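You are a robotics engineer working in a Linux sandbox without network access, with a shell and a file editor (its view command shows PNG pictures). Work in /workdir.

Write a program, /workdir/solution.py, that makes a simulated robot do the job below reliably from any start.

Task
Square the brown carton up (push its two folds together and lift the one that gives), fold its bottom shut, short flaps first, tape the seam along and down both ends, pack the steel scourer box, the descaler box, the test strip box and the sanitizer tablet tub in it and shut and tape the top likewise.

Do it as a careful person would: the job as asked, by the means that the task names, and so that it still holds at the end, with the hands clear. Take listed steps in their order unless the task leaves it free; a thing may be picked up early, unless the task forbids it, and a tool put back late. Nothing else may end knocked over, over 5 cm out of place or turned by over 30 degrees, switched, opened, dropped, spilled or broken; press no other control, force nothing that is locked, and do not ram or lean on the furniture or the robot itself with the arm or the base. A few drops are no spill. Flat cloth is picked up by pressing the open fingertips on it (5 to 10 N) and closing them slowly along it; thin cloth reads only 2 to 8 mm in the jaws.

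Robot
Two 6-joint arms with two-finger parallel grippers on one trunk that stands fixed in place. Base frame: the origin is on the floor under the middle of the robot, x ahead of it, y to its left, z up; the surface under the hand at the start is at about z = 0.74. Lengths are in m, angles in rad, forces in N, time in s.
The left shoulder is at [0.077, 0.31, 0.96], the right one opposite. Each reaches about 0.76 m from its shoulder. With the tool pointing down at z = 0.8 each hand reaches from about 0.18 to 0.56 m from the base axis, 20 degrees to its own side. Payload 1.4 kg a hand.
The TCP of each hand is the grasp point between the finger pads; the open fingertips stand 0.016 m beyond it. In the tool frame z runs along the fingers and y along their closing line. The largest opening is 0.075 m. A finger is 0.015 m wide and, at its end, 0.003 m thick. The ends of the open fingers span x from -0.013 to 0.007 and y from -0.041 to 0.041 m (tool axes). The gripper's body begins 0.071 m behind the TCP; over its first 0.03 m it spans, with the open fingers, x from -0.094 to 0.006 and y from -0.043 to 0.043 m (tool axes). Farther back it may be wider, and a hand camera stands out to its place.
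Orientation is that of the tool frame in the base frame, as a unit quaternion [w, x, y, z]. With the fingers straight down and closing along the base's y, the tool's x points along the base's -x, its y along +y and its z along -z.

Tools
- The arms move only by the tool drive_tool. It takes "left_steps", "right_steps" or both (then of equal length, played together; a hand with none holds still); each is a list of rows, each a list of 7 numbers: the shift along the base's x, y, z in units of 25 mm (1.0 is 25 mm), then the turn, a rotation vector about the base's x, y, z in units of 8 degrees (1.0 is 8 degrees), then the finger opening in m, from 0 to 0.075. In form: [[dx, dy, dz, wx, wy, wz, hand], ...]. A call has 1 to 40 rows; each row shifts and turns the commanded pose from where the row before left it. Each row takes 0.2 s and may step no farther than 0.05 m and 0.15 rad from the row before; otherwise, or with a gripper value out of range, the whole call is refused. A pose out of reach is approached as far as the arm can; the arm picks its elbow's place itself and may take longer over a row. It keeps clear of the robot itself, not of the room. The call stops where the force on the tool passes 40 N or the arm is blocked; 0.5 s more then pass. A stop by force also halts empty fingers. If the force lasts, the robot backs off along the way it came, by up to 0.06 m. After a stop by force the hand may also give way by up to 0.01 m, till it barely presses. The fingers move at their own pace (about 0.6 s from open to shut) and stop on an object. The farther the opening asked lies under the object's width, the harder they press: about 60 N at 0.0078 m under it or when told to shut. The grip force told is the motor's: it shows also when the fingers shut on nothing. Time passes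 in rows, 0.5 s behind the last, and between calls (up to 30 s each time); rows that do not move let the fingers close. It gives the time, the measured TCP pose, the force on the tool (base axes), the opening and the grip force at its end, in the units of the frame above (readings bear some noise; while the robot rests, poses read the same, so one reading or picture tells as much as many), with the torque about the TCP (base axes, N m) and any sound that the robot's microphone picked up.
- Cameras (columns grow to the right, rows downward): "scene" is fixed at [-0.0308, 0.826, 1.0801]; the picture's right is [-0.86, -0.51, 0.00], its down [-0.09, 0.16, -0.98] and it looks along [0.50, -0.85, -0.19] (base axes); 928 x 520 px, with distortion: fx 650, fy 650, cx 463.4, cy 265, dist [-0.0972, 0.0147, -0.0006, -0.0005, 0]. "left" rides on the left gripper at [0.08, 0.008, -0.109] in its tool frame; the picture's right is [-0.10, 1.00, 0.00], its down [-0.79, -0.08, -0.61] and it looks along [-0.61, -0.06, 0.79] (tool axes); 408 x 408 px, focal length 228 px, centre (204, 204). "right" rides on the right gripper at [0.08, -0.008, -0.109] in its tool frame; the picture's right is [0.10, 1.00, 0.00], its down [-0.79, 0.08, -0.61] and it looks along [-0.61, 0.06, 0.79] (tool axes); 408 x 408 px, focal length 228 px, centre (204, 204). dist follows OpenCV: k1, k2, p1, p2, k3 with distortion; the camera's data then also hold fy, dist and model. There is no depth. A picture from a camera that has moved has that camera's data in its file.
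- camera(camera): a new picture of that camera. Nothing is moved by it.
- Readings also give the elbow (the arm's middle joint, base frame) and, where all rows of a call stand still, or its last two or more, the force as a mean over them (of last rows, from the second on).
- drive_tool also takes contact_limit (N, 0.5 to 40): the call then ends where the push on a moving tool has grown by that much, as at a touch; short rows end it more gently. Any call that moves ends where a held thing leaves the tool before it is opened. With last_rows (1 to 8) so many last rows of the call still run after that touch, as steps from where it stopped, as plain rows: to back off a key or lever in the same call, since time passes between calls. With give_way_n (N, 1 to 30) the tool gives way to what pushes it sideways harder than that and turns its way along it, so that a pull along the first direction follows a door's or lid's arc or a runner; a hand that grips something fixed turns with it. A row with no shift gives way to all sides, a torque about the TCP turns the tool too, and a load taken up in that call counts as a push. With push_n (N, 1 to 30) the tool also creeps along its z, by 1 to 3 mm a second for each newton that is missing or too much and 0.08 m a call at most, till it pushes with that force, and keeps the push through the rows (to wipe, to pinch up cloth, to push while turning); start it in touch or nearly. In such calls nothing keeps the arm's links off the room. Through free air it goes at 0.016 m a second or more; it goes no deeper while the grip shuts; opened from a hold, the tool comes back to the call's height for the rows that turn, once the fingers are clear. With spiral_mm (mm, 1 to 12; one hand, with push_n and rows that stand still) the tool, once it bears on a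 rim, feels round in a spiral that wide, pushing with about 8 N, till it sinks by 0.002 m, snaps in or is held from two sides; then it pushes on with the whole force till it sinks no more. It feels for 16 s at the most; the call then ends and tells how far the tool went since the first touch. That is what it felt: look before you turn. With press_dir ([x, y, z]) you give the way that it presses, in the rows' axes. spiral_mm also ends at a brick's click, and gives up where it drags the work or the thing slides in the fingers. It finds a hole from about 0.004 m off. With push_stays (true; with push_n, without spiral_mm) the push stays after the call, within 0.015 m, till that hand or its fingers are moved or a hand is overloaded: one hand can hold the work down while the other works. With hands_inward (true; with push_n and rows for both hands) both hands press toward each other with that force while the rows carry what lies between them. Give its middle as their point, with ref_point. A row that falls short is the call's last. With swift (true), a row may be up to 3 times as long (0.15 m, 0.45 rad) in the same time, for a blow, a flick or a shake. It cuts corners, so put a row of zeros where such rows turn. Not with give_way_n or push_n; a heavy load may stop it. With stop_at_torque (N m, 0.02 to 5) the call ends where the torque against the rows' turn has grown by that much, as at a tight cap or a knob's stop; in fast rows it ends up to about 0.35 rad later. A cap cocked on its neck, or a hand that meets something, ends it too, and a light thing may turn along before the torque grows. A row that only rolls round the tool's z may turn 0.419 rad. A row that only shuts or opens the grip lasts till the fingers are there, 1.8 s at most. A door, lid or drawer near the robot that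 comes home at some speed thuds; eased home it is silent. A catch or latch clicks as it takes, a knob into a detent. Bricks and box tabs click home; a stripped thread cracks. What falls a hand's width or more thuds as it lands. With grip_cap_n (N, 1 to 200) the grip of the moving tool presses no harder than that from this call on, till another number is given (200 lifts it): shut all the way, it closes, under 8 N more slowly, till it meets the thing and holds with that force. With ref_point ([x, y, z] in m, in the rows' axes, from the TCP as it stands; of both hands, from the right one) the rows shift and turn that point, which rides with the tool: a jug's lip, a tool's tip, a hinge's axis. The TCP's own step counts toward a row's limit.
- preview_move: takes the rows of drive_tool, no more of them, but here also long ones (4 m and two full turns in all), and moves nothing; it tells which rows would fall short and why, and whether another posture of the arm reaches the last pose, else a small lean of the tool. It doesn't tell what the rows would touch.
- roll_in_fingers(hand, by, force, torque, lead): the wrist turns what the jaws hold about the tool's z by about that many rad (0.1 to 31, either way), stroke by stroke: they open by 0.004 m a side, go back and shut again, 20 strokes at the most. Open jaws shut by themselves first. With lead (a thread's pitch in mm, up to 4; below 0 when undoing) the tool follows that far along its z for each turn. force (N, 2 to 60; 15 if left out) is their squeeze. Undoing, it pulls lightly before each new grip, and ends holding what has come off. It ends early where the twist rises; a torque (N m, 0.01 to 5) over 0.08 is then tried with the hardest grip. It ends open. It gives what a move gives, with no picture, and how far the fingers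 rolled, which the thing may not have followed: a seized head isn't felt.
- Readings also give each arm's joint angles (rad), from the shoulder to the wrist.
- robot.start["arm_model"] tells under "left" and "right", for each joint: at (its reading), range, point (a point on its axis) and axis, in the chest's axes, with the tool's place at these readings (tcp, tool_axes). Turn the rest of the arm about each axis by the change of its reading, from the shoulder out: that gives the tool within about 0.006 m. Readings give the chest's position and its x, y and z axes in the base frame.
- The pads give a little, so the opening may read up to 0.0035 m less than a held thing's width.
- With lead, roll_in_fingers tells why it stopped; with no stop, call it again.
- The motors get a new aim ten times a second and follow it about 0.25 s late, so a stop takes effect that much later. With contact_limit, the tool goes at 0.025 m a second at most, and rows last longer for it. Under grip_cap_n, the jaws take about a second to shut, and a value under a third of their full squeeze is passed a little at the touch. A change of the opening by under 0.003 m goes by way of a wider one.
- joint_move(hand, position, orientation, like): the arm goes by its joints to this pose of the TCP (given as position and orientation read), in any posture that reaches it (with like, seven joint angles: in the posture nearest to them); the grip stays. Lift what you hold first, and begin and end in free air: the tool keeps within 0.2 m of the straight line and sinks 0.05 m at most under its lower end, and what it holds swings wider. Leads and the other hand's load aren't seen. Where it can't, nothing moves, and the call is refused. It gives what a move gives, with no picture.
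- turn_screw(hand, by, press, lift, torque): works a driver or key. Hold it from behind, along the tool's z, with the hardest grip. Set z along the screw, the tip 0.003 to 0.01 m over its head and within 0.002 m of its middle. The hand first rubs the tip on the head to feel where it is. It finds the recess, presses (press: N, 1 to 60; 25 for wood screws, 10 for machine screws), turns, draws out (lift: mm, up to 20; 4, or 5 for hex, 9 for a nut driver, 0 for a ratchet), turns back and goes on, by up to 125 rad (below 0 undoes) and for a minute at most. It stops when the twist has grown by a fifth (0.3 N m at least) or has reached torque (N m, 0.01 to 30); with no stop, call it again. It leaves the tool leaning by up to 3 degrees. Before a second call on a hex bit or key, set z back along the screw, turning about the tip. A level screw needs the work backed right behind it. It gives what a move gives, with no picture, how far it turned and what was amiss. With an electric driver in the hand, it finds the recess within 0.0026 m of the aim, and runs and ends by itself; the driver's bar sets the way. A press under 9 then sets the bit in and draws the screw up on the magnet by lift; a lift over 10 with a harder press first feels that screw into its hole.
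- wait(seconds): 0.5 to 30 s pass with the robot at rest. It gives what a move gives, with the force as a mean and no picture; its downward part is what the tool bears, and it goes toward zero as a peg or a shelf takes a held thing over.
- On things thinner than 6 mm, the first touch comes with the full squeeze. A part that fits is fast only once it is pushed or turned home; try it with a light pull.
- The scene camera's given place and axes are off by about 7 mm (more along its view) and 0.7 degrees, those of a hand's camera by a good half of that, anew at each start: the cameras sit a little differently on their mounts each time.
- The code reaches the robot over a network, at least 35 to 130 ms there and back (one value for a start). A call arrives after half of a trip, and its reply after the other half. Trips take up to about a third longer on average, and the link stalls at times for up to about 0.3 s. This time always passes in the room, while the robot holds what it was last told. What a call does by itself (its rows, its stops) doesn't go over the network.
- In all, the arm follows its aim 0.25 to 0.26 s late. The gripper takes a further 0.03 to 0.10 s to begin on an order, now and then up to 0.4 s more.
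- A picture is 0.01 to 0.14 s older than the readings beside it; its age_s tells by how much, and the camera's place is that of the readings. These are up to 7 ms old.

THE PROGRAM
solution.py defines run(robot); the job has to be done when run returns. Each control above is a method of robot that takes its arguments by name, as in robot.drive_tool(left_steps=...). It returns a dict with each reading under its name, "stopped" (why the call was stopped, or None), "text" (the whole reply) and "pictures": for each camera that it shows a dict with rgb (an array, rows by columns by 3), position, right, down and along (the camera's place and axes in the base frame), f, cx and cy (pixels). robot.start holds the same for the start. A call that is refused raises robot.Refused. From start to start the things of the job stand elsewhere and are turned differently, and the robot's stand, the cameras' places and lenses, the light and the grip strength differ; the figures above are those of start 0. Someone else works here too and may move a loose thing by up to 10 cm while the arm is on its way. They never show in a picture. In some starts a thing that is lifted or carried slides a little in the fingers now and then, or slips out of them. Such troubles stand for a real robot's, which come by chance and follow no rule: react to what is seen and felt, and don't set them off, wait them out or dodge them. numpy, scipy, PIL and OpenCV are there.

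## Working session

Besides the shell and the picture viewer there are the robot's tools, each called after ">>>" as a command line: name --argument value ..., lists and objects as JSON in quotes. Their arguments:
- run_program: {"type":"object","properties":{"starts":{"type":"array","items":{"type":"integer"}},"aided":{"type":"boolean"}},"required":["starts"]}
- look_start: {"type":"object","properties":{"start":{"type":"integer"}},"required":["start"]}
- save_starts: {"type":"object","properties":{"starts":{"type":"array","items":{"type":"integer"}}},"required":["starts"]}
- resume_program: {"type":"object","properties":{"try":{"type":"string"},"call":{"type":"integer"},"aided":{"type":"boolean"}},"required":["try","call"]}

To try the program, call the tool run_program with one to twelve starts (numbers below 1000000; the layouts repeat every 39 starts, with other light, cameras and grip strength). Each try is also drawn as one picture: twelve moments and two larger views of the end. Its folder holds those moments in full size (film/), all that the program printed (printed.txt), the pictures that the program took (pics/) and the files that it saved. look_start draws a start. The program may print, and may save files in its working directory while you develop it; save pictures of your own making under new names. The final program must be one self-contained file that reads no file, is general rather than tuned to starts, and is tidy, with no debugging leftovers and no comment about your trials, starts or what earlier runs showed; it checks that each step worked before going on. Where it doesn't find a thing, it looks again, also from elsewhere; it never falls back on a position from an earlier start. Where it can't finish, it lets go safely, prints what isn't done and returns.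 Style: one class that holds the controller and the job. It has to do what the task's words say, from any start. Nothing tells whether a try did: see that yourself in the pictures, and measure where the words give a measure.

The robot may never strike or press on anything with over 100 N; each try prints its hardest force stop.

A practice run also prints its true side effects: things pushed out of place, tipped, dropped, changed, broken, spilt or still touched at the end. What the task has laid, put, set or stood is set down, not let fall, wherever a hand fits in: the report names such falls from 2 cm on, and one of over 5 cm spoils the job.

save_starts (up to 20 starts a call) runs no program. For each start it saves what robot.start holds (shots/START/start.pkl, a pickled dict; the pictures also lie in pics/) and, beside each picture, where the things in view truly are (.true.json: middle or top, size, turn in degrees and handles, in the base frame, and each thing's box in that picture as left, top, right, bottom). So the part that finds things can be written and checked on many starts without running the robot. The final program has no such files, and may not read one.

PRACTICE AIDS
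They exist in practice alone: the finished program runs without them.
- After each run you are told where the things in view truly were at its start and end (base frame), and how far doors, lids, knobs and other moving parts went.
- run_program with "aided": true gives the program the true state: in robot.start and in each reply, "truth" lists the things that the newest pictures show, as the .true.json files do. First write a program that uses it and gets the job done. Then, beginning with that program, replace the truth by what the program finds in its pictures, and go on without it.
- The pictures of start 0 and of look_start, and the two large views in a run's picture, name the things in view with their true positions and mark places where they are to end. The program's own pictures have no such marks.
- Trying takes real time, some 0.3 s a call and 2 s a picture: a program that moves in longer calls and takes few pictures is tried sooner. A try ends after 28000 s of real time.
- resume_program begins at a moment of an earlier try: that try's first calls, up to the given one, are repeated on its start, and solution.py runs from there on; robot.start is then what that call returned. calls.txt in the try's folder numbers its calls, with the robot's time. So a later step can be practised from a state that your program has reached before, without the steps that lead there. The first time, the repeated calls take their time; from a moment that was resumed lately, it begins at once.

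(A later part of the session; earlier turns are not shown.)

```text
636 pack_next Trouble: the descaler box is not where it was.
650 pack_next Trouble: the descaler box is not where it was.
664 pack_next Trouble: the descaler box is not where it was.
END 674 packing it Failed('the descaler box cannot be packed')

start 15: the program ran to its end; ended at 1236 s after 593 calls; force stops 0; side effects: none; picture: runs/074_start15/film.png
truly, at the start (base frame, m): brown carton middle [0.386, -0.078, 0.742], turned -78.0 degrees; steel scourer box middle [0.32, 0.156, 0.762], turned 12.0 degrees; brown carton inside top [0.337, -0.088, 0.828], turned -78.0 degrees; descaler box middle [0.55, 0.164, 0.758], turned -76.0 degrees; test strip box middle [0.469, 0.13, 0.753], turned -100.0 degrees; sanitizer tablet tub middle [0.671, 0.181, 0.762], turned 74.0 degrees; brown carton left bottom flap middle [0.286, -0.063, 0.749], turned to 0.0 degrees (shut 90.0, open 0.0); brown carton front bottom flap middle [0.289, -0.098, 0.742], turned to 0.0 degrees (shut 90.0, open 0.0); brown carton left wall middle [0.379, -0.043, 0.749], turned to 2.0 degrees (shut 90.0, open 0.0); blue tea towel middle [0.432, 0.402, 0.764], its own corners [[0.37, 0.498, 0.742], [0.387, 0.367, 0.741], [0.412, 0.301, 0.742], [0.568, 0.482, 0.742]], 27% lying open; brown carton back bottom flap middle [0.324, -0.264, 0.752], turned to 0.0 degrees (shut 90.0, open 0.0); brown carton left top flap middle [0.472, -0.024, 0.749], turned to 0.0 degrees (shut 90.0, open 0.0); brown carton front top flap middle [0.483, -0.058, 0.742], turned to 0.0 degrees (shut 90.0, open 0.0); brown carton back wall middle [0.42, -0.244, 0.752], turned to 178.0 degrees (shut 90.0, open 0.0); brown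 carton right bottom flap middle [0.335, -0.298, 0.745], turned to -0.0 degrees (shut 90.0, open 0.0); brown carton right wall middle [0.428, -0.279, 0.745], turned to 2.0 degrees (shut 90.0, open 0.0)
truly, at the end (base frame, m): brown carton middle [0.485, -0.179, 0.797], turned -75.0 degrees; brown carton right top flap middle [0.421, -0.28, 0.847], turned to 92.7 degrees (shut 90.0, open 0.0); brown carton back top flap middle [0.361, -0.218, 0.853], turned to 90.2 degrees (shut 90.0, open 0.0); brown carton right wall middle [0.433, -0.322, 0.797], turned to 87.8 degrees (shut 90.0, open 0.0); blue tea towel middle [0.432, 0.402, 0.764], its own corners [[0.37, 0.498, 0.742], [0.387, 0.367, 0.741], [0.412, 0.301, 0.742], [0.568, 0.482, 0.742]], 27% lying open; red tape gun middle [0.477, -0.421, 0.769], turned -11.0 degrees; brown carton front top flap middle [0.443, -0.19, 0.853], turned to 90.2 degrees (shut 90.0, open 0.0); brown carton back wall middle [0.319, -0.229, 0.797], turned to 92.2 degrees (shut 90.0, open 0.0); brown carton left top flap middle [0.383, -0.127, 0.848], turned to 91.1 degrees (shut 90.0, open 0.0); brown carton back bottom flap middle [0.361, -0.218, 0.742], turned to 90.0 degrees (shut 90.0, open 0.0)
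truly, parts that move: brown carton left bottom flap turns from 90 (shut) to 0 (open) degrees: 0 at the start, 0 to 168.1 on the way, 89.7 at the end; brown carton front bottom flap turns from 90 (shut) to 0 (open) degrees: 0 at the start, -1.5 to 90.6 on the way, 90 at the end; brown carton left wall turns from 90 (shut) to 0 (open) degrees: 2 at the start, 2 to 135 on the way, 87.8 at the end; brown carton back bottom flap turns from 90 (shut) to 0 (open) degrees: 0 at the start, -12.9 to 90.4 on the way, 90 at the end; brown carton left top flap turns from 90 (shut) to 0 (open) degrees: 0 at the start, 0 to 151 on the way, 91.1 at the end; brown carton front top flap turns from 90 (shut) to 0 (open) degrees: 0 at the start, -9.6 to 90.3 on the way, 90.2 at the end; brown carton back wall turns from 90 (shut) to 0 (open) degrees: 178 at the start, 45 to 178 on the way, 92.2 at the end; brown carton right bottom flap turns from 90 (shut) to 0 (open) degrees: -0 at the start, -0 to 157 on the way, 89.7 at the end
346 pack_next Trouble: the descaler box is not in the fingers.
done 593

start 20: the program ran to its end; ended at 1146 s after 560 calls; force stops 0; side effects: none; picture: runs/074_start20/film.png
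truly, at the start (base frame, m): steel scourer box middle [0.303, 0.049, 0.762], turned -60.0 degrees; brown carton inside top [0.499, -0.108, 0.828], turned -123.0 degrees; descaler box middle [0.53, 0.088, 0.758], turned -82.0 degrees; test strip box middle [0.423, 0.088, 0.753], turned 9.0 degrees; sanitizer tablet tub middle [0.652, 0.084, 0.762], turned -148.0 degrees; brown carton back bottom flap middle [0.366, -0.225, 0.752], turned to 0.0 degrees (shut 90.0, open 0.0); brown carton front bottom flap middle [0.458, -0.082, 0.742], turned to 0.0 degrees (shut 90.0, open 0.0); brown carton left bottom flap middle [0.48, -0.054, 0.749], turned to 0.0 degrees (shut 90.0, open 0.0); brown carton back wall middle [0.449, -0.278, 0.752], turned to 178.0 degrees (shut 90.0, open 0.0); blue tea towel middle [0.432, 0.352, 0.764], its own corners [[0.37, 0.448, 0.742], [0.387, 0.317, 0.741], [0.412, 0.251, 0.742], [0.568, 0.432, 0.742]], 27% lying open; brown carton left wall middle [0.56, -0.106, 0.749], turned to 2.0 degrees (shut 90.0, open 0.0); brown carton back top flap middle [0.532, -0.332, 0.752], turned to 0.0 degrees (shut 90.0, open 0.0); brown carton front top flap middle [0.624, -0.189, 0.742], turned to 0.0 degrees (shut 90.0, open 0.0); brown carton left top flap middle [0.64, -0.157, 0.749], turned to 0.0 degrees (shut 90.0, open 0.0)
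truly, at the end (base frame, m): brown carton middle [0.253, -0.258, 0.797], turned 113.0 degrees; steel scourer box middle [0.376, -0.202, 0.77], turned 113.0 degrees; test strip box middle [0.335, -0.311, 0.76], turned -67.0 degrees; sanitizer tablet tub middle [0.305, -0.23, 0.806], turned 32.0 degrees; brown carton front top flap middle [0.285, -0.245, 0.879], turned to 53.4 degrees (shut 90.0, open 0.0); brown carton left top flap middle [0.361, -0.295, 0.849], turned to 90.4 degrees (shut 90.0, open 0.0); brown carton back top flap middle [0.398, -0.191, 0.894], turned to 19.0 degrees (shut 90.0, open 0.0); brown carton right top flap middle [0.303, -0.149, 0.846], turned to 94.0 degrees (shut 90.0, open 0.0); brown carton right wall middle [0.285, -0.109, 0.797], turned to 87.8 degrees (shut 90.0, open 0.0); brown carton left wall middle [0.379, -0.334, 0.797], turned to 87.8 degrees (shut 90.0, open 0.0); brown carton back wall middle [0.411, -0.185, 0.797], turned to 92.2 degrees (shut 90.0, open 0.0); brown carton back bottom flap middle [0.371, -0.202, 0.742], turned to 90.0 degrees (shut 90.0, open 0.0); blue tea towel middle [0.432, 0.352, 0.764], its own corners [[0.37, 0.448, 0.742], [0.387, 0.317, 0.741], [0.412, 0.251, 0.742], [0.568, 0.432, 0.742]], 27% lying open; red tape gun middle [0.397, -0.574, 0.769], turned 41.0 degrees
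truly, parts that move: brown carton back bottom flap turns from 90 (shut) to 0 (open) degrees: 0 at the start, -8.5 to 90.4 on the way, 90 at the end; brown carton front bottom flap turns from 90 (shut) to 0 (open) degrees: 0 at the start, -1.5 to 90.6 on the way, 90.2 at the end; brown carton left bottom flap turns from 90 (shut) to 0 (open) degrees: 0 at the start, -0.1 to 168.8 on the way, 89.7 at the end; brown carton back wall turns from 90 (shut) to 0 (open) degrees: 178 at the start, 45 to 178 on the way, 92.2 at the end; brown carton left wall turns from 90 (shut) to 0 (open) degrees: 2 at the start, 2 to 135 on the way, 87.8 at the end; brown carton back top flap turns from 90 (shut) to 0 (open) degrees: 0 at the start, -12.3 to 38.3 on the way, 19 at the end; brown carton front top flap turns from 90 (shut) to 0 (open) degrees: 0 at the start, -1.4 to 90.3 on the way, 53.4 at the end; brown carton left top flap turns from 90 (shut) to 0 (open) degrees: 0 at the start, 0 to 150.9 on the way, 90.4 at the end
188 tape_seam Trouble: tape is missing on the seam.
503 fold_long_flaps Trouble: a move was stopped (stopped in row 1 (left hand): the arm was blocked (hand on something outside); the commanded pose is now the measured one).
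END 560 folding its top shut Failed('the flaps do not stay folded')

start 23: the program ran to its end; ended at 1290 s after 584 calls; force stops 3, the hardest at 40 N; side effects: none; picture: runs/074_start23/film.png
truly, at the start (base frame, m): steel scourer box middle [0.319, 0.073, 0.762], turned 4.0 degrees; brown carton inside top [0.315, -0.145, 0.828], turned -79.0 degrees; descaler box middle [0.52, 0.099, 0.758], turned -98.0 degrees; test strip box middle [0.418, 0.117, 0.753], turned -82.0 degrees; sanitizer tablet tub middle [0.61, 0.065, 0.762], turned 38.0 degrees; blue tea towel middle [0.432, 0.352, 0.764], its own corners [[0.37, 0.448, 0.742], [0.387, 0.317, 0.741], [0.412, 0.251, 0.742], [0.568, 0.432, 0.742]], 27% lying open; brown carton left bottom flap middle [0.263, -0.119, 0.749], turned to 0.0 degrees (shut 90.0, open 0.0); brown carton front bottom flap middle [0.266, -0.155, 0.742], turned to 0.0 degrees (shut 90.0, open 0.0); brown carton left wall middle [0.356, -0.101, 0.749], turned to 2.0 degrees (shut 90.0, open 0.0); brown carton back bottom flap middle [0.299, -0.321, 0.752], turned to 0.0 degrees (shut 90.0, open 0.0); brown carton left top flap middle [0.45, -0.083, 0.749], turned to 0.0 degrees (shut 90.0, open 0.0); brown carton back wall middle [0.396, -0.302, 0.752], turned to 178.0 degrees (shut 90.0, open 0.0); brown carton front top flap middle [0.46, -0.116, 0.742], turned to 0.0 degrees (shut 90.0, open 0.0); brown carton right bottom flap middle [0.31, -0.355, 0.745], turned to -0.0 degrees (shut 90.0, open 0.0); brown carton right wall middle [0.403, -0.337, 0.745], turned to 2.0 degrees (shut 90.0, open 0.0); brown carton back top flap middle [0.493, -0.283, 0.752], turned to 0.0 degrees (shut 90.0,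 open 0.0)
truly, at the end (base frame, m): brown carton middle [0.437, -0.314, 0.797], turned 120.0 degrees; brown carton front top flap middle [0.44, -0.312, 0.896], turned to 5.2 degrees (shut 90.0, open 0.0); brown carton right top flap middle [0.45, -0.165, 0.892], turned to 1.5 degrees (shut 90.0, open 0.0); brown carton back top flap middle [0.586, -0.225, 0.896], turned to -0.7 degrees (shut 90.0, open 0.0); brown carton right wall middle [0.449, -0.164, 0.797], turned to 89.6 degrees (shut 90.0, open 0.0); brown carton left top flap middle [0.573, -0.373, 0.892], turned to 1.5 degrees (shut 90.0, open 0.0); brown carton back wall middle [0.586, -0.225, 0.797], turned to 90.4 degrees (shut 90.0, open 0.0); brown carton front bottom flap middle [0.474, -0.292, 0.742], turned to 90.1 degrees (shut 90.0, open 0.0); brown carton right bottom flap middle [0.471, -0.201, 0.746], turned to 89.8 degrees (shut 90.0, open 0.0); brown carton left wall middle [0.573, -0.374, 0.797], turned to 89.6 degrees (shut 90.0, open 0.0); carton leaflet middle [0.8, -0.116, 0.873], turned -83.0 degrees; red tape gun middle [0.388, -0.583, 0.769], turned 40.0 degrees
truly, parts that move: brown carton left bottom flap turns from 90 (shut) to 0 (open) degrees: 0 at the start, 0 to 167.1 on the way, 90 at the end; brown carton front bottom flap turns from 90 (shut) to 0 (open) degrees: 0 at the start, -1.5 to 90.8 on the way, 90.1 at the end; brown carton left wall turns from 90 (shut) to 0 (open) degrees: 2 at the start, 2 to 135 on the way, 89.6 at the end; brown carton back bottom flap turns from 90 (shut) to 0 (open) degrees: 0 at the start, -9.2 to 90.7 on the way, 90.2 at the end; brown carton left top flap turns from 90 (shut) to 0 (open) degrees: 0 at the start, 0 to 2.2 on the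 way, 1.5 at the end; brown carton back wall turns from 90 (shut) to 0 (open) degrees: 178 at the start, 45 to 178 on the way, 90.4 at the end; brown carton front top flap turns from 90 (shut) to 0 (open) degrees: 0 at the start, 0 to 17.5 on the way, 5.2 at the end; brown carton right bottom flap turns from 90 (shut) to 0 (open) degrees: -0 at the start, -0 to 160.8 on the way, 89.8 at the end
528 fold_short_flaps Trouble: a move was stopped (stopped in row 15 (left hand): the force on the tool passed its limit at 40 N (the readings are from after the stop); the commanded pose is now the measured one).
541 fold_short_flaps Trouble: a move was stopped (stopped in row 17 (left hand): the force on the tool passed its limit at 40 N (the readings are from after the stop); the commanded pose is now the measured one).
554 fold_short_flaps Trouble: a move was stopped (stopped in row 16 (left hand): the force on the tool passed its limit at 40 N (the readings are from after the stop); the commanded pose is now the measured one).
563 fold_short_flaps Trouble: there is no room for the arms.
570 fold_short_flaps Trouble: there is no room for the arms.
577 fold_short_flaps Trouble: there is no room for the arms.
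END 584 folding its top shut Failed('the flaps do not stay folded')

start 27: the program ran to its end; ended at 1057 s after 508 calls; force stops 0; side effects: none; picture: runs/074_start27/film.png
truly, at the start (base frame, m): brown carton middle [0.44, -0.215, 0.742], turned -90.0 degrees; steel scourer box middle [0.304, 0.071, 0.762], turned 175.0 degrees; brown carton inside top [0.39, -0.215, 0.828], turned -90.0 degrees; descaler box middle [0.434, 0.027, 0.758], turned 159.0 degrees; test strip box middle [0.629, -0.082, 0.753], turned -92.0 degrees; sanitizer tablet tub middle [0.539, -0.052, 0.762], turned -108.0 degrees; brown carton front bottom flap middle [0.341, -0.215, 0.742], turned to 0.0 degrees (shut 90.0, open 0.0); brown carton left bottom flap middle [0.345, -0.18, 0.749], turned to 0.0 degrees (shut 90.0, open 0.0); brown carton back bottom flap middle [0.341, -0.385, 0.752], turned to 0.0 degrees (shut 90.0, open 0.0); brown carton left wall middle [0.44, -0.18, 0.749], turned to 2.0 degrees (shut 90.0, open 0.0); brown carton back wall middle [0.44, -0.385, 0.752], turned to 178.0 degrees (shut 90.0, open 0.0); blue tea towel middle [0.432, 0.252, 0.764], its own corners [[0.37, 0.348, 0.742], [0.388, 0.217, 0.741], [0.412, 0.15, 0.742], [0.568, 0.331, 0.742]], 27% lying open; brown carton left top flap middle [0.535, -0.18, 0.749], turned to 0.0 degrees (shut 90.0, open 0.0); brown carton front top flap middle [0.539, -0.215, 0.742], turned to 0.0 degrees (shut 90.0, open 0.0); brown carton back top flap middle [0.539, -0.385, 0.752], turned to 0.0 degrees (shut 90.0, open 0.0); red tape gun middle [0.449, -0.59, 0.769], turned 0.0 degrees
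truly, at the end (base frame, m): brown carton middle [0.486, -0.162, 0.797], turned -73.0 degrees; brown carton right top flap middle [0.426, -0.265, 0.848], turned to 91.5 degrees (shut 90.0, open 0.0); brown carton right wall middle [0.439, -0.306, 0.797], turned to 89.1 degrees (shut 90.0, open 0.0); brown carton back top flap middle [0.362, -0.204, 0.853], turned to 90.2 degrees (shut 90.0, open 0.0); brown carton front top flap middle [0.444, -0.175, 0.853], turned to 90.2 degrees (shut 90.0, open 0.0); brown carton back wall middle [0.321, -0.216, 0.797], turned to 90.9 degrees (shut 90.0, open 0.0); red tape gun middle [0.46, -0.59, 0.769], turned 1.0 degrees; blue tea towel middle [0.432, 0.252, 0.764], its own corners [[0.37, 0.348, 0.742], [0.388, 0.217, 0.741], [0.412, 0.15, 0.742], [0.568, 0.331, 0.742]], 27% lying open; brown carton left top flap middle [0.38, -0.114, 0.848], turned to 91.2 degrees (shut 90.0, open 0.0); brown carton back bottom flap middle [0.362, -0.204, 0.742], turned to 90.0 degrees (shut 90.0, open 0.0)
truly, parts that move: brown carton front bottom flap turns from 90 (shut) to 0 (open) degrees: 0 at the start, 0 to 90.8 on the way, 90 at the end; brown carton left bottom flap turns from 90 (shut) to 0 (open) degrees: 0 at the start, 0 to 167 on the way, 89.7 at the end; brown carton back bottom flap turns from 90 (shut) to 0 (open) degrees: 0 at the start, -13.9 to 90.6 on the way, 90 at the end; brown carton left wall turns from 90 (shut) to 0 (open) degrees: 2 at the start, 2 to 135 on the way, 89.1 at the end; brown carton back wall turns from 90 (shut) to 0 (open) degrees: 178 at the start, 45 to 178 on the way, 90.9 at the end; brown carton left top flap turns from 90 (shut) to 0 (open) degrees: 0 at the start, 0 to 151 on the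 way, 91.2 at the end; brown carton front top flap turns from 90 (shut) to 0 (open) degrees: 0 at the start, -2.1 to 90.4 on the way, 90.2 at the end; brown carton back top flap turns from 90 (shut) to 0 (open) degrees: 0 at the start, -13.3 to 90.3 on the way, 90.2 at the end
done 508
```

```bash
cd /workdir
cat src/d_fold.py
```

```text
    # ------------------------------------------------------------------ the carton

    def model(self, **changes):
        return carton_model(**{**self.carton, **changes})

    def note_carton(self, **changes):
        """Keep the carton's state, and a block round it for the arms to keep clear of."""
        self.carton.update(changes)
        axes = rz(self.carton['yaw'])
        corners = self.model().reshape(-1, 3) @ axes
        self.obstacles['carton'] = [block(axes @ (corners.max(0) + corners.min(0)) / 2, np.ptp(corners, axis=0), axes)]

    def carton_axes(self):
        """The middle of the walls, the direction along the long walls to the right, and the one away from the robot."""
        return self.model()[::3].mean((0, 1)), heading(self.carton['yaw']), heading(self.carton['yaw'] + np.pi / 2)

    def carton_pose(self):
        return np.array([self.carton[key] for key in ('x', 'y', 'yaw')])

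    def outward(self, hand, point):
        return unit((point - arm_base(hand)) * [1, 1, 0])

    def spot(self, usual):
        return self.free_spot((0.26, 0.28), usual, np.array([0.04, 0.05, 0.15]))

    def shift_ahead(self):
        """How far the flat carton is to go ahead: clear of the platform, and on to the work spot where nothing is in its way."""
        things, least = self.slabs('table', 'platform', 'carton'), max(0, PLATFORM[..., 0].max() + 0.02 - self.model()[..., 0].min())

        def room(shift):
            there = self.model() + [shift, 0, 0]
            return min(gaps(there.reshape(-1, 3), things).min(), gaps(things.reshape(-1, 3), there).min())

        shifts = np.arange(WORK_SPOT[0] - self.model()[0, :, 0].mean(), max(least, 0.01), -0.005)
        return next((shift for shift in shifts if room(shift) > min(0.015, room(0) - 0.002)), least)

    def plan_squaring(self, shift, flat):
        """A left fingertip stands against the left fold, and the outer right one takes the right fold round.

        It sits in the notch of that fold if the carton is flat, or else just under it.
        Before that the two move the carton ahead by `shift`. The left one is lifted for it: pushed along the table, it would jam.
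        """
        middle, u, v = self.carton_axes()
        start = max(self.carton['corner'], rad(2))
        #        angle, whether shifted, most push along the rising wall, height on the left
        stages = ((0, 0, 6, 0), (0, 0, 5, 0.004), (0, 1, 5, 0.004), (0, 1, 6, 0), *((angle, 1, 20, 0) for angle in (0, 7, 12, 22, 35, 50, 60)),
                  (68, 1, 7, 0.02), *((angle, 1, 7, 0.032) for angle in (78, 92, 103, 113, 123, 131)), *((angle, 1, 2, 0) for angle in (120, 107, 95)))
        pushes = (rad([7, 12, 22, 35, 50]), [19, 17, 13, 9, 7]) if flat else (rad([35, 55]), [4, 0])
        model = functools.cache(self.model)

        def plan(items, along, away, *lean):
            paths = dict(left=[], right=[])
            for angle, shifted, most, height in stages:
                t = max(rad(angle), start)
                fold = np.array([middle[0] + shifted * shift, middle[1], TABLE]) - (LENGTH + WIDTH * np.cos(start)) / 2 * u
                wall, way = np.cos(t) * u + np.sin(t) * UP, np.cos(t) * UP - np.sin(t) * u
                force = (0.6 + 1.5 * min(t, 1)) * min(1, most / 7) * way - min(most, np.interp(t, *pushes)) * wall
                x, y, _ = fold + (LENGTH * u + WIDTH * wall) / 2
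                leans = (*blend(lean[:6], np.interp(angle, [60, 80], [0, 1])), *blend(lean[6:], min(t / rad(90), 1)), 20 if flat else 30)
                R = [np.c_[v, -u, UP] @ rz(rad(swing)) @ rx(rad(over)) @ ry(-rad(tilt)) @ DOWN for swing, tilt, over in np.reshape(leans, (2, 3))]
                left = dict(p=fold + along * v + height * UP - 0.003 * u, R=R[0], w=0, at=TIP, avoid=np.r_[model(x=x, y=y, corner=t), items],
                            F=-0.9 * (force @ u) * u - 4 * (height == 0) * UP)
                if angle > 60:
                    left['p'] += height / np.tan(t) * u
                inset = 0.004 * (wall + u) if flat else 0.014 * wall + (BOARD + 0.008 * max(0, np.cos(t))) * way
                right = dict(p=fold + along * v + LENGTH * u + WIDTH * wall + 0.004 * UP - inset, R=R[1], w=OPEN, at=OUTER_TIP, F=force, avoid=items)
                if not paths['left']:
                    for hand, to, out in (('left', left, -0.006 * u), ('right', right, (0.024 if flat else 0.04) * u)):
                        paths[hand] = [dict(to, p=to['p'] + out + lift * UP, F=np.zeros(3)) for lift in (0.05, 0.003)]
                if angle > 92:
                    left.update(p=fold + away * v - 0.17 * u + 0.09 * UP, F=np.zeros(3))
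                paths['left'].append(left)
                paths['right'].append(right)
            return paths

        for nudge in (0, 0.005, 0.012, 0.019):
            items = [block(p + size[2] / 2 * UP, size - nudge * np.array([2, 2, 0]), rz(yaw)) for p, yaw, size in self.items.values()]
            with contextlib.suppress(Failed):
                return self.planned(functools.partial(plan, items), [0, -0.03, 0, 13, -31, 0, 18, -40] + [0, 5] * 2,
                                    [0.012, 0.03, 5, 22, 3, 15, 16, 8] + [8, 12] * 2, but=['carton', *ITEMS])
        raise Failed('there is no room for the fingers at the folds')

    def seat_fingertips(self, paths, k, u, height):
        """Push the folds lightly together as at waypoint k, and shift the paths to where they are felt; tells whether they are."""
        notch = np.r_[paths['right'][k]['p'][:2], height]
        self.move(0.005, right=dict(p=notch + 0.012 * u, at=OUTER_TIP))
        self.settle('right', within=0.0007)
        self.move(0.004, right=dict(p=notch - 0.008 * u, at=OUTER_TIP))
        self.move(left=dict(F=paths['left'][k]['F'] * [0.7, 0.7, 1], at=TIP), right=dict(F=-6 * u, at=OUTER_TIP))
        found = {hand: self.pose(hand, path[k]['at'])[0] - path[k]['p'] for hand, path in paths.items()}
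        self.note('found', found['left'], found['right'], 'h', A(height, self.pose('right', OUTER_TIP)[0][2] - height))
        if (found['right'] - found['left']) @ u < -0.013:
            return False
        for hand, path in paths.items():
            for to in path:
                to['p'] = to['p'] + found[hand]
        return True

    def press_open(self, paths, k):
        """Feel for the notch of the flat carton's right fold, and push the folds together until it gives."""
        _, u, _ = self.carton_axes()
        self.move(left=dict(F=-4 * UP, at=TIP))
        self.move(0.005, right=dict(p=np.r_[paths['right'][1]['p'][:2], TABLE - 0.006], at=OUTER_TIP))
        table = self.pose('right', OUTER_TIP)[0][2]
        for _ in range(5):
            if self.seat_fingertips(paths, k, u, table + self.notch_height):
                self.follow(paths, k + 1, 8, step=0.005)
                self.follow(paths, 8, 11, step=0.008)
                span = np.subtract(*[(read('right', OUTER_TIP)[0] - read('left', TIP)[0]) @ u for read in (self.pose, self.aimed)])
                self.note('span', A(span))
                if abs(span) < 0.012:
                    return
                self.follow({hand: path[9:4:-1] for hand, path in paths.items()}, step=0.01)
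                k, self.notch_height = 5, self.notch_height + 0.0015 * np.sign(span)
            else:
                self.notch_height -= 0.002
            self.move(0.008, left=dict(F=-4 * UP, at=TIP), right=dict(p=paths['right'][k]['p'] + 0.015 * u, F=np.zeros(3), at=OUTER_TIP))
        raise Failed('the fold does not give')

    def square_up(self):
        """Push the folds together, lift the one that gives and bend it well past square, since the card springs back."""
        middle, u, _ = self.carton_axes()
        flat = self.carton['corner'] < rad(7)
        shift = self.shift_ahead() if flat else 0
        paths = self.plan_squaring(shift, flat)
        self.approach(paths)
        self.follow(paths, 1, 2, step=0.008)
        if flat:
            self.press_open(paths, 2 if shift > 0.003 else 5)
        else:
            self.follow(paths, 5, 11, step=0.008)
        for k in range(11, 20):
            self.persist(paths, k, step=0.01)
        self.reply = self.robot.wait(seconds=8)
        self.follow(paths, 20)
        self.move(0.008, right=dict(p=paths['right'][-1]['p'] + 0.015 * u + 0.035 * UP, F=np.zeros(3), at=OUTER_TIP))
        x, y, _ = middle + [shift, 0, 0] - WIDTH * np.cos(self.carton['corner']) / 2 * u
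        self.note_carton(x=x, y=y, corner=rad(90))

    def plan_standing_up(self):
        """The left hand's way with the upper near flap, its worst shortfall, and the carton's pose at the end.

        The carton comes to the work spot from the right: dragged to the right, it would sag back toward flat.
        """
        self.park('right')
        roll, first, last = self.carton['roll'], self.carton_pose(), self.spot(WORK_SPOT)
        #        share of the way, tilt, lift, offset to the right
        stages = ((0, 0, 0, 0), (0.05, 12, 0, 0), (0.2, 25, 0, 0), (0.45, 40, 0.003, 0.015), (0.75, 55, 0.005, 0.035), (1, 70, 0.005, 0.05),
                  (1, 83, 0, 0), (1, 90, 0.003, 0), (1, 90, 0, 0))
        models = [self.model(x=x, y=y, yaw=yaw, roll=roll - rad(tilt)) + lift * UP + offset * heading(yaw)
                  for share, tilt, lift, offset in stages for x, y, yaw in [first + share * (last - first)]]

        def plan(along, swing, bend):
            path = []
            for (share, tilt, _, _), there in zip(stages, models):
                axes = rz(first[2] + share * (last - first)[2]) @ rx(-rad(tilt))
                hinge = there[::3].mean((0, 1)) + axes @ [along, -HEIGHT / 2, FLANK - BOARD / 2]
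                flap = axes @ rx(-rad(bend) * (1 - tilt / 90))
                R = frame(flap @ heading(rad(90 - swing)), flap @ heading(rad(180 - swing)))
                path.append(dict(p=hinge - (FLAP - 0.016) * (flap if tilt else axes)[:, 1], R=R, w=0.065 if tilt else OPEN, avoid=there))
            before = [dict(path[0], p=path[0]['p'] - 0.05 * heading(first[2] + np.pi / 2) + lift * UP) for lift in (0.06, 0)]
            return dict(left=[*before, *path, dict(path[-1], p=path[-1]['p'] + 0.045 * UP)])

        x, worst = self.choose(plan, [-0.03, 42, 15], [0.025, 9, 6], but=['carton'])
        return plan(*x), worst, last

    def stand_up(self):
        """The left hand takes the lying carton by the upper one of its near flaps, and tips it over its far edge."""
        paths, worst, last = self.plan_standing_up()
        if worst > 1:
            raise Failed('there is no room for the arms')
        for to in paths['left'][3:-1]:
            to['w'] = 0
        self.approach(paths)
        self.follow(paths, 1, 3)
        if np.linalg.norm(self.pose('left')[0] - self.aimed('left')[0]) > 0.015:
            self.follow(paths, 0, 1)
            raise Failed('the fingers have run into the flap')
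        try:
            self.move(rows=4, left=dict(w=0))
            if not self.grips('left'):
                raise Failed('the flap is not in the fingers')
            self.follow(paths, 3, 10, step=0.02)
            self.follow(paths, 10, 11, step=0.006)
        finally:
            self.move(rows=3, left=dict(w=0.05))
        self.follow(paths, 11)
        self.note_carton(x=last[0], y=last[1], yaw=last[2], roll=self.carton['roll'] - np.pi / 2)

    def carry_carton(self, spot, tipping):
        """Squeeze the end walls and slide the carton to this spot, or lift it and turn its near side up on the way.

        Two left fingertips turn it, a right one is its bearing.
        """
        roll, first, last = self.carton['roll'], self.carton_pose(), self.spot(spot)
        low, high = self.carton_axes()[0][2], TABLE + 0.185
        down = self.model(roll=roll - np.pi / 2)[::3].mean((0, 1))[2]
        if tipping:
            last += 0.06 * heading(last[2] + np.pi / 2)
            way = ((low + 0.03, 0, 0), (high - 0.015, 0.1, 15), (high, 0.5, 45), (high - 0.005, 1, 75), (down + 0.02, 1, 90))
        else:
            low = down = max(low, TABLE + 0.085)
            way = [(low + 0.004, share, 0) for share in np.linspace(0, 1, 5)]
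        #        height, share of the way, turn, gap, squeeze
        stages = ((low + 0.06, 0, 0, 0.04, 0), (low, 0, 0, 0.02, 0), (low, 0, 0, 0, 0), (low, 0, 0, 0, 8), *((*stage, 0, 8) for stage in way),
                  *((down, 1, 90 * tipping, *grip) for grip in ((0, 8), (0, 0), (0.025, 0))), (down + 0.04, 1, 75 * tipping, 0.05, 0))
        model = functools.cache(self.model)

        def plan(cone, start, *bearing):
            left, right = [], []
            for height, share, turned, gap, squeeze in stages:
                x, y, yaw = first + share * (last - first)
                u, v = heading(yaw), heading(yaw + np.pi / 2)
                p = np.array([x, y, height])
                lean = np.sin(rad(start - turned)) * v - np.cos(rad(start - turned)) * UP
                there = model(x=x, y=y, yaw=yaw, roll=roll - rad(turned))
                there = there + (height - there[::3].mean((0, 1))[2]) * UP * (squeeze > 0) * tipping
                left.append(dict(p=p - (END + gap) * u, R=frame(np.cos(rad(cone)) * u + np.sin(rad(cone)) * lean, lean), w=0.06, at=TIP,
                                 F=squeeze * u, avoid=there))
                right.append(dict(p=p + (END + gap) * u, R=pointing(-u, *blend(bearing, turned / 90)), w=0, at=TIP, F=-squeeze * u, avoid=there))
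            return dict(left=left, right=right)

        paths = self.planned(plan, [35, 50] + [35, -45, 0] * 2, [8, 25] + [15, 15, 30] * 2, but=['carton'])
        self.approach(paths)
        self.follow(paths, 1, 2)
        self.follow(paths, 2, 4, step=0.008)
        self.follow(paths, 4, 9, step=0.02)
        self.follow(paths, 9, 12, step=0.008)
        self.follow(paths, 12)
        self.note_carton(x=last[0], y=last[1], yaw=last[2], roll=roll - np.pi / 2 * tipping)

    def fold_short_flaps(self, furthest):
        """One hand each bends the short flaps in, well past level, so that they stay about level."""
        middle, u, v = self.carton_axes()
        end = upper_end(self.carton)
        #        angle, gap, push
        stages = ((0, 0.03, 0), (0, 0, 0), (20, 0, 2.5), (45, 0, 5), (75, 0, 4.5), (105, 0, 4.5), (furthest - 20, 0, 4), (furthest, 0, 4),
                  (120, 0, 2), (90, 0, 0), (75, 0.03, 0), (70, 0.1, 0))
        models = [self.model(**{end: pairs(0, angle + 3)}) for angle, _, _ in stages]

        def plan(*lean):
            paths = {}
            for hand, ends in zip(SIDE, np.reshape(lean, (2, 6))):
                inward, paths[hand] = SIDE[hand] * u, []
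                for (angle, gap, push), there in zip(stages, models):
                    flap, face = np.cos(rad(angle)) * UP + np.sin(rad(angle)) * inward, np.sin(rad(angle)) * UP - np.cos(rad(angle)) * inward
                    p = middle + (HEIGHT / 2 - 0.004) * UP - (END - BOARD / 2) * inward + 0.052 * flap + (BOARD / 2 + gap) * face
                    paths[hand].append(dict(p=p, R=pointing(inward, *blend(ends, angle / furthest)), w=0, at=TIP, F=-push * face, avoid=there))
            return paths

        paths = self.planned(plan, [35, 0, 0, 75, 0, 0] * 2, [25, 40, 60, 20, 40, 60] * 2, but=['carton'])
        self.approach(paths)
        self.follow(paths, 1, 8)
        self.reply = self.robot.wait(seconds=8)
        short = max(self.pose(hand, TIP)[0][2] - self.aimed(hand, TIP)[0][2] for hand in SIDE)
        self.follow(paths, 8)
        if short > 0.025:
            raise Failed('a short flap does not go down')
        self.note_carton(**{end: pairs(0, 90)})

    def fold_long_flaps(self):
        """The left hand bends the far flap in, the right hand the near one, just opposite each other.

        If one flap is well ahead, it is folded first and the carton is held down by it, or the other hand would shove the carton along.
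        """
        middle, u, v = self.carton_axes()
        end = upper_end(self.carton)
        far, near = np.roll(self.carton[end][::2], end == 'bottom')
        #        angle, gap, push
        stages = ((0, 0.025, 0), (0, 0, 0), (10, 0, 5), *((angle, 0, 5.5) for angle in (20, 30, 40, 50, 62, 75, 89)), (70, 0, 2), (53, 0, 0), (50, 0.035, 0))
        models = [self.model(**{end: pairs(angle + 3, 90)}) for angle, _, _ in stages]

        def plan(along, *lean):
            paths = {}
            for hand, ends in zip(SIDE, np.reshape(lean, (2, 6))):
                inward, paths[hand] = -SIDE[hand] * v, []
                for (angle, gap, push), there in zip(stages, models):
                    flap, face = np.cos(rad(angle)) * UP + np.sin(rad(angle)) * inward, np.sin(rad(angle)) * UP - np.cos(rad(angle)) * inward
                    p = middle + HEIGHT / 2 * UP + along * u - (FLANK - BOARD / 2) * inward + 0.06 * flap + (BOARD / 2 + gap) * face
                    paths[hand].append(dict(p=p, R=pointing(SIDE[hand] * u, *blend(ends, angle / 90)), w=0, at=TIP, way=-face, avoid=there,
                                            F=-push * (face + 0.2 * min(1, (90 - angle) / 25) * flap)))
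            return paths

        paths = self.planned(plan, [-0.02, 45, -50, 0, 50, -20, 0, 45, -60, 0, 50, -30, 0], [0.02] + [25, 40, 60, 20, 40, 60] * 2, but=['carton'])
        self.approach(paths)
        self.follow(paths, 1, 2)
        self.settle(*SIDE, within=0.003, tries=2)
        pushing = dict(paths)
        if abs(far - near) > rad(22):
            ahead = 'left' if far > near else 'right'
            self.move(**{ahead: [dict(to, F=to['F'] * 0.4) for to in pushing.pop(ahead)[2:10]] + [dict(F=-9 * UP, at=TIP)]})
        if not self.push(pushing, 2, 10):
            self.follow(paths, 1, 2)
            self.follow(paths, 0, 1)
            raise Failed('the long flaps catch on the short ones')
        self.reply = self.robot.wait(seconds=5)
        self.follow(paths, 10)
        self.note_carton(**{end: pairs(50, 90)})

    def turn_round(self):
        """Turn the shut carton by half a turn on the table: two fingertips push it round at opposite corners."""
        left_to_turn = np.pi
        while left_to_turn > rad(6):
            middle, _, _ = self.carton_axes()
            yaw, height = self.carton['yaw'], self.obstacles['carton'][0][:, 2].max() - 0.022
            #           place of the fingertip on the carton, direction of its push
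            contacts = [(rz(k * np.pi) @ place, rz(k * np.pi) @ way) for k in (0, 1)
                        for place, way in (([0.085, -FLANK, 0], [0, 1, 0]), ([END, 0.052, 0], [-1, 0, 0]))]
            facing = [(yaw + np.arctan2(-way[1], -way[0])) % (2 * np.pi) for _, way in contacts]
            place, way = contacts[np.argmin(facing)]
            stroke = min(left_to_turn, rad(127) - min(facing))
            shares = (0, 0, 0, 0.17, 0.33, 0.5, 0.67, 0.83, 1, 1, 1)
            offsets = ((0.02, 0.05), (0.02, 0), *[(0, 0)] * 7, (0.015, 0), (0.02, 0.05))
            models = [self.model(yaw=yaw + share * stroke) for share in shares]

            def plan(*lean):
                paths = {}
                for hand, ends in zip(SIDE, np.reshape(lean, (2, 6))):
                    paths[hand] = []
                    for share, (gap, lift), there in zip(shares, offsets, models):
                        axes = SIDE[hand] * rz(yaw + share * stroke)
                        p = np.r_[middle[:2], height + lift] + axes @ (place - gap * way)
                        paths[hand].append(dict(p=p, R=pointing(self.outward(hand, p), *blend(ends, share)), w=0, at=TIP,
                                                F=0.7 * (gap == 0) * axes @ way, avoid=there))
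                return paths

            paths = self.planned(plan, [60, 0, 0] * 4, [20, 40, 50] * 4, but=['carton'])
            self.approach(paths)
            self.follow(paths, 1)
            self.note_carton(yaw=yaw + stroke)
            self.find_carton()
            left_to_turn -= self.carton['yaw'] - yaw
        self.note_carton(yaw=self.carton['yaw'] - np.pi)
```

```bash
cd /workdir && for s in 1 6 7; do echo "#### $s"; grep -E '^==|plan carry_carton|FAILED| carton (True|False)' runs/074_start$s/log.txt | awk '/FAILED carry_carton/{print p2; print p1; print} {p2=p1; p1=$0}' | cut -c1-190 | head -9; done; grep -h 'plan carry_carton' runs/074_start{0,3,22,15,27}/log.txt | awk '{for(i=1;i<=NF;i++) if($i=="|") printf "%s ", $(i+1)}'
```

```text
#### 1
   120 carton True 0 0.9 2.4s at [338, -229] [-57, -180, 88] [43, 90, -2, 90] moved [-62, -25] 17
   120 plan carry_carton 19 29.1 29.7 -56.5 27.9 35 -45 1.61e-45 | 1.16 2.7s l platform [1, 37] 1.2; l things [1, 37] 0.7
   120 FAILED carry_carton there is no room for the arms [('carry_carton', 1291), ('planned', 784)]
   153 carton True 0 0.82 2.1s at [305, -257] [-57, -180, 89] [53, 90, 8, 90] moved [-32, -27] 1
   153 plan carry_carton 37.9 1.87 31.8 -61.2 45 35 -45 0 | 1.23 3.1s l platform [1, 37] 1.2; l things [2, 14] 0.4
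   153 FAILED carry_carton there is no room for the arms [('carry_carton', 1291), ('planned', 784)]
== 5 taping its bottom
   183 plan carry_carton 37.4 0.000173 31.8 -61 41.4 35 -45 0 | 1.33 3.4s l platform [1, 37] 1.3; l things [6, 14] 0.5
   183 FAILED carry_carton there is no room for the arms [('carry_carton', 1291), ('planned', 784)]
#### 6
   413 carton True 0 0.84 2.5s at [330, -208] [-62, -360, 88] [24, 90, 54, 90] moved [-30, -6] 7
   413 plan carry_carton 34.1 1.48 30.9 -45 15.1 35 -45 0 | 1.73 4.2s l platform [1, 37] 1.7; l things [1, 37] 0.7
   413 FAILED carry_carton there is no room for the arms [('carry_carton', 1291), ('planned', 784)]
== 9 taping its top
   440 plan carry_carton 35.4 1.11e-06 31 -45 15.2 35 -45 0 | 1.61 5.6s l platform [1, 37] 1.6; l things [1, 37] 0.6
   440 FAILED carry_carton there is no room for the arms [('carry_carton', 1291), ('planned', 784)]
#### 7
   435 carton True 0 0.84 2.7s at [348, -204] [-60, -360, 88] [21, 90, 54, 90] moved [-26, -6] 6
   435 plan carry_carton 34 0.664 30.9 -45 15.1 35 -45 0 | 1.29 5.8s l platform [1, 37] 1.3; l things [8, 0] 0.2
   435 FAILED carry_carton there is no room for the arms [('carry_carton', 1291), ('planned', 784)]
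   467 carton True 0 0.84 2.5s at [323, -214] [-54, -360, 88] [22, 90, 55, 90] moved [-25, -8] 6
   467 plan carry_carton 51 5.49 32.2 -46.8 20.3 35 -45 0 | 1.61 3.4s l platform [1, 37] 1.6; l things [2, 17] 1.2
   467 FAILED carry_carton there is no room for the arms [('carry_carton', 1291), ('planned', 784)]
== 9 taping its top
   493 plan carry_carton 47 0.00027 32.2 -46.4 17.6 35 -45 0 | 2.25 2.8s l platform [1, 37] 2.3; l things [2, 37] 1.8
   493 FAILED carry_carton there is no room for the arms [('carry_carton', 1291), ('planned', 784)]
0.03 0.01 0.06 0.06 0.09 0.06 0.06 0.08 0.05 0.06 0.06 0.03 
```

```bash
cd /workdir && for s in 1 3 6 7 20; do echo "#### $s"; awk '/== 4|== 8/{p=1} /== 5|== 9/{p=0} p' runs/074_start$s/log.txt | grep -E '^==|push|true: err|FAILED|fold_long_flaps 1 2' | sed 's/bc //' | cut -c1-175 | head -24; done | head -100
```

```text
#### 1
== 4 folding its bottom shut
   100    true: err [3, -10] [-1, 1] z -1 {'left b': 102, 'left wall': 88, 'right b': 96}
   102 fold_long_flaps 1 2 l [5, 1, -8] r [-7, 0, -8]
   114 push True 10 calls l [-7, 13, -29] [-0.0, -0.0, -3.8] r [-10, -7, -13] [0.0, 0.0, -3.5]
   120    true: err [2, -9] [0, 0] z -1 {'front b': 43, 'left b': 102, 'left wall': 88, 'right b': 96}
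   120 FAILED carry_carton there is no room for the arms [('carry_carton', 1291), ('planned', 784)]
   127    true: err [2, -10] [0, 1] z -1 {'front b': 43, 'left b': 102, 'left wall': 88, 'right b': 96}
   129 fold_long_flaps 1 2 l [1, 0, -5] r [-2, 0, -2]
   147 push True 16 calls l [38, 29, -4] [-0.1, -0.1, -8.9]
   153    true: err [3, -10] [0, 1] z -1 {'back b': 10, 'front b': 53, 'left b': 102, 'left wall': 88, 'right b': 95}
   153 FAILED carry_carton there is no room for the arms [('carry_carton', 1291), ('planned', 784)]
   160    true: err [4, -9] [0, 1] z -1 {'back b': 10, 'front b': 53, 'left b': 102, 'left wall': 88, 'right b': 95}
   162 fold_long_flaps 1 2 l [-2, -2, -6] r [-2, 1, 1]
   177 push True 13 calls l [10, 6, -1] [-0.1, -0.1, -9.2]
   183    true: err [2, -8] [0, 0] z -1 {'back b': 52, 'front b': 54, 'left b': 102, 'left wall': 88, 'right b': 95}
#### 3
== 4 folding its bottom shut
   99    true: err [3, -1] [-1, 0] z -1 {'left b': 100, 'left wall': 88, 'right b': 97}
   101 fold_long_flaps 1 2 l [4, 1, -8] r [-6, -2, -7]
   113 push True 10 calls l [-2, 1, -4] [-0.0, -0.0, -4.9] r [-3, 1, 0] [0.0, 0.0, -5.2]
   119    true: err [5, 0] [0, 0] z -1 {'back b': 53, 'front b': 51, 'left b': 100, 'left wall': 88, 'right b': 97}
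== 8 folding its top shut
   372    true: err [2, 1] [0, 0] z -1 {'back b': 90, 'front b': 90, 'left b': 90, 'left top': 92, 'left wall': 88, 'right b': 90, 'right top': 97}
   374 fold_long_flaps 1 2 l [3, 3, -8] r [-7, -2, -6]
   392 FAILED fold_long_flaps a move was stopped (stopped in row 3 (left hand): the arm was blocked (hand on something outside); the commanded pose is now the measured one) [(
   401    true: err [3, 1] [0, 0] z -1 {'back b': 90, 'back top': 26, 'front top': 53, 'left b': 90, 'left top': 91, 'left wall': 88, 'right top': 97}
   403 fold_long_flaps 1 2 l [-3, 0, -3] r [-2, -1, -3]
   419 push True 13 calls l [49, 14, 0] [-0.1, -0.0, -8.8]
   425    true: err [4, 1] [0, 0] z -1 {'back b': 90, 'back top': 26, 'front top': 53, 'left b': 90, 'left top': 91, 'left wall': 88, 'right top': 96}
   427 fold_long_flaps 1 2 l [-4, 1, -5] r [-3, 0, -4]
   442 push True 12 calls l [48, 18, -1] [-0.1, -0.0, -8.7]
   448    true: err [3, 1] [0, 0] z -1 {'back b': 90, 'back top': 26, 'front top': 53, 'left b': 90, 'left top': 91, 'left wall': 88, 'right top': 96}
   450 fold_long_flaps 1 2 l [-5, 1, -7] r [-3, 0, -3]
   463 push True 10 calls l [3, 5, -2] [-0.0, -0.0, -5.3]
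   469    true: err [3, 1] [0, 0] z -1 {'back b': 90, 'back top': 52, 'front top': 53, 'left b': 90, 'left top': 91, 'left wall': 88, 'right top': 96}
#### 6
== 4 folding its bottom shut
   88    true: err [2, -3] [0, 0] z -1 {'left b': 103, 'left wall': 88, 'right b': 96}
   90 fold_long_flaps 1 2 l [2, 3, -6] r [-6, 0, -5]
   103 push True 11 calls l [-3, 2, -3] [-0.0, -0.0, -4.0] r [-1, 0, 1] [0.1, 0.0, -5.5]
   109    true: err [2, -3] [0, 0] z -1 {'back b': 53, 'front b': 50, 'left b': 103, 'left wall': 88, 'right b': 96}
== 8 folding its top shut
   367    true: err [1, -3] [0, 0] z -1 {'back b': 90, 'left b': 90, 'left top': 92, 'left wall': 88, 'right b': 90, 'right top': 96}
   369 fold_long_flaps 1 2 l [3, 2, -5] r [-7, -1, -3]
   383 push True 12 calls l [49, 18, -9] [-0.1, -0.0, -9.0] r [-5, -3, -5] [0.1, 0.0, -6.6]
   389    true: err [2, -2] [0, 0] z -1 {'back b': 90, 'back top': 22, 'front top': 51, 'left b': 90, 'left top': 90, 'left wall': 88, 'right top': 96}
   391 fold_long_flaps 1 2 l [-2, -1, -5] r [-6, -1, -3]
   407 push True 14 calls l [50, 19, -9] [-0.1, -0.0, -9.4]
   413    true: err [1, -2] [0, 0] z -1 {'back b': 90, 'back top': 23, 'front top': 53, 'left top': 90, 'left wall': 88, 'right top': 95}
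   413 FAILED carry_carton there is no room for the arms [('carry_carton', 1291), ('planned', 784)]
   420    true: err [0, -3] [0, 0] z -1 {'back b': 90, 'back top': 23, 'front top': 53, 'left top': 90, 'left wall': 88, 'right top': 95}
   422 fold_long_flaps 1 2 l [-3, -1, -3] r [-3, -1, -2]
   434 push True 10 calls l [4, 10, 1] [-0.1, -0.0, -6.2]
   440    true: err [2, -3] [0, 0] z -1 {'back b': 90, 'back top': 49, 'front top': 53, 'left top': 90, 'left wall': 88, 'right top': 95}
#### 7
== 4 folding its bottom shut
   85    true: err [2, -1] [0, 0] z -1 {'left b': 102, 'left wall': 88, 'right b': 102}
   87 fold_long_flaps 1 2 l [3, 4, -2] r [-7, -2, -7]
   101 push True 12 calls l [-1, 3, -1] [-0.0, -0.0, -4.1] r [-6, -1, -3] [0.1, 0.0, -6.9]
   107    true: err [3, 1] [1, 0] z -1 {'back b': 53, 'front b': 52, 'left b': 102, 'left wall': 88, 'right b': 100}
== 8 folding its top shut
   368    true: err [2, 0] [0, 0] z -1 {'back b': 90, 'front b': 90, 'left b': 90, 'left top': 91, 'left wall': 88, 'right b': 90, 'right top': 97}
   370 fold_long_flaps 1 2 l [1, 5, -7] r [-8, -2, -5]
   386 FAILED fold_long_flaps a move was stopped (stopped in row 3 (left hand): the arm was blocked (hand on something outside); the commanded pose is now the measured one) [(
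   395    true: err [2, 0] [0, 0] z -1 {'back top': 19, 'front b': 90, 'front top': 41, 'left b': 90, 'left top': 90, 'left wall': 88, 'right top': 97}
   397 fold_long_flaps 1 2 l [-3, -2, -6] r [-3, 0, -2]
   407 push True 8 calls l [35, 14, 3] [-0.0, -0.0, -3.9] r [-2, -1, -2] [0.0, 0.0, -3.5]
   413    true: err [2, 0] [0, 0] z -1 {'back top': 19, 'front b': 90, 'front top': 51, 'left b': 90, 'left top': 90, 'left wall': 88, 'right top': 97}
   415 fold_long_flaps 1 2 l [-1, 0, -2] r [-3, 0, -3]
   429 push True 12 calls l [49, 22, -9] [-0.1, -0.0, -9.4]
   435    true: err [3, 0] [0, 0] z -1 {'back top': 19, 'front b': 90, 'front top': 53, 'left top': 90, 'left wall': 88, 'right top': 97}
   435 FAILED carry_carton there is no room for the arms [('carry_carton', 1291), ('planned', 784)]
   442    true: err [3, -2] [0, 0] z -1 {'back top': 19, 'front b': 90, 'front top': 53, 'left top': 90, 'left wall': 88, 'right top': 97}
   444 fold_long_flaps 1 2 l [-1, 0, -3] r [-1, 2, -3]
   461 push True 14 calls l [46, 29, -8] [-0.1, -0.1, -9.5]
   467    true: err [3, -1] [1, 0] z -1 {'back top': 19, 'front b': 90, 'front top': 53, 'left top': 90, 'left wall': 88, 'right top': 96}
   467 FAILED carry_carton there is no room for the arms [('carry_carton', 1291), ('planned', 784)]
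   474    true: err [1, -1] [0, 1] z -1 {'back top': 19, 'front b': 90, 'front top': 53, 'left top': 90, 'left wall': 88, 'right top': 96}
   476 fold_long_flaps 1 2 l [-2, 0, -5] r [-2, 0, -1]
#### 20
== 4 folding its bottom shut
   86    true: err [2, 3] [-1, 0] z -1 {'left b': 105, 'left wall': 88, 'right b': 105}
   88 fold_long_flaps 1 2 l [3, 2, -5] r [-5, -2, -5]
   101 push True 11 calls l [-3, 1, -3] [-0.1, -0.0, -6.3] r [-5, 0, -1] [0.1, 0.0, -5.6]
   107    true: err [3, 4] [0, 0] z -1 {'back b': 52, 'front b': 51, 'left b': 102, 'left wall': 88, 'right b': 96}
== 8 folding its top shut
   391    true: err [2, 3] [-1, 0] z -1 {'back b': 90, 'front b': 90, 'left b': 90, 'left top': 92, 'left wall': 88, 'right b': 90, 'right top': 95}
   393 fold_long_flaps 1 2 l [1, 3, -5] r [-7, -2, -4]
   413 push True 18 calls l [50, 29, -22] [-0.1, -0.0, -9.5] r [-12, -3, -4] [0.0, 0.0, -3.6]
   419    true: err [3, 4] [-1, 0] z -1 {'back b': 90, 'back top': 19, 'front top': 51, 'left b': 90, 'left top': 91, 'left wall': 88, 'right b': 90, 'right top': 95}
   421 fold_long_flaps 1 2 l [-4, -1, -3] r [-4, -1, -3]
   437 push True 14 calls l [49, 23, -9] [-0.1, -0.0, -9.5]
   443    true: err [2, 4] [0, 0] z -1 {'back b': 90, 'back top': 19, 'front top': 53, 'left top': 91, 'left wall': 88, 'right top': 94}
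   453    true: err [2, 3] [0, 0] z -1 {'back b': 90, 'back top': 19, 'front top': 53, 'left b': 90, 'left top': 91, 'left wall': 88, 'right top': 94}
   455 fold_long_flaps 1 2 l [-3, 0, -5] r [-4, 0, -3]
   469 push True 12 calls l [-10, 26, -44] [-0.1, -0.0, -7.6]
   475    true: err [3, 3] [-1, 0] z -1 {'back b': 90, 'back top': 19, 'front top': 53, 'left top': 91, 'left wall': 88, 'right top': 94}
   485    true: err [2, 3] [0, 0] z -1 {'back b': 90, 'back top': 19, 'front top': 53, 'left b': 90, 'left top': 91, 'left wall': 88, 'right top': 94}
   487 fold_long_flaps 1 2 l [0, -3, 0] r [-5, -1, -3]
```

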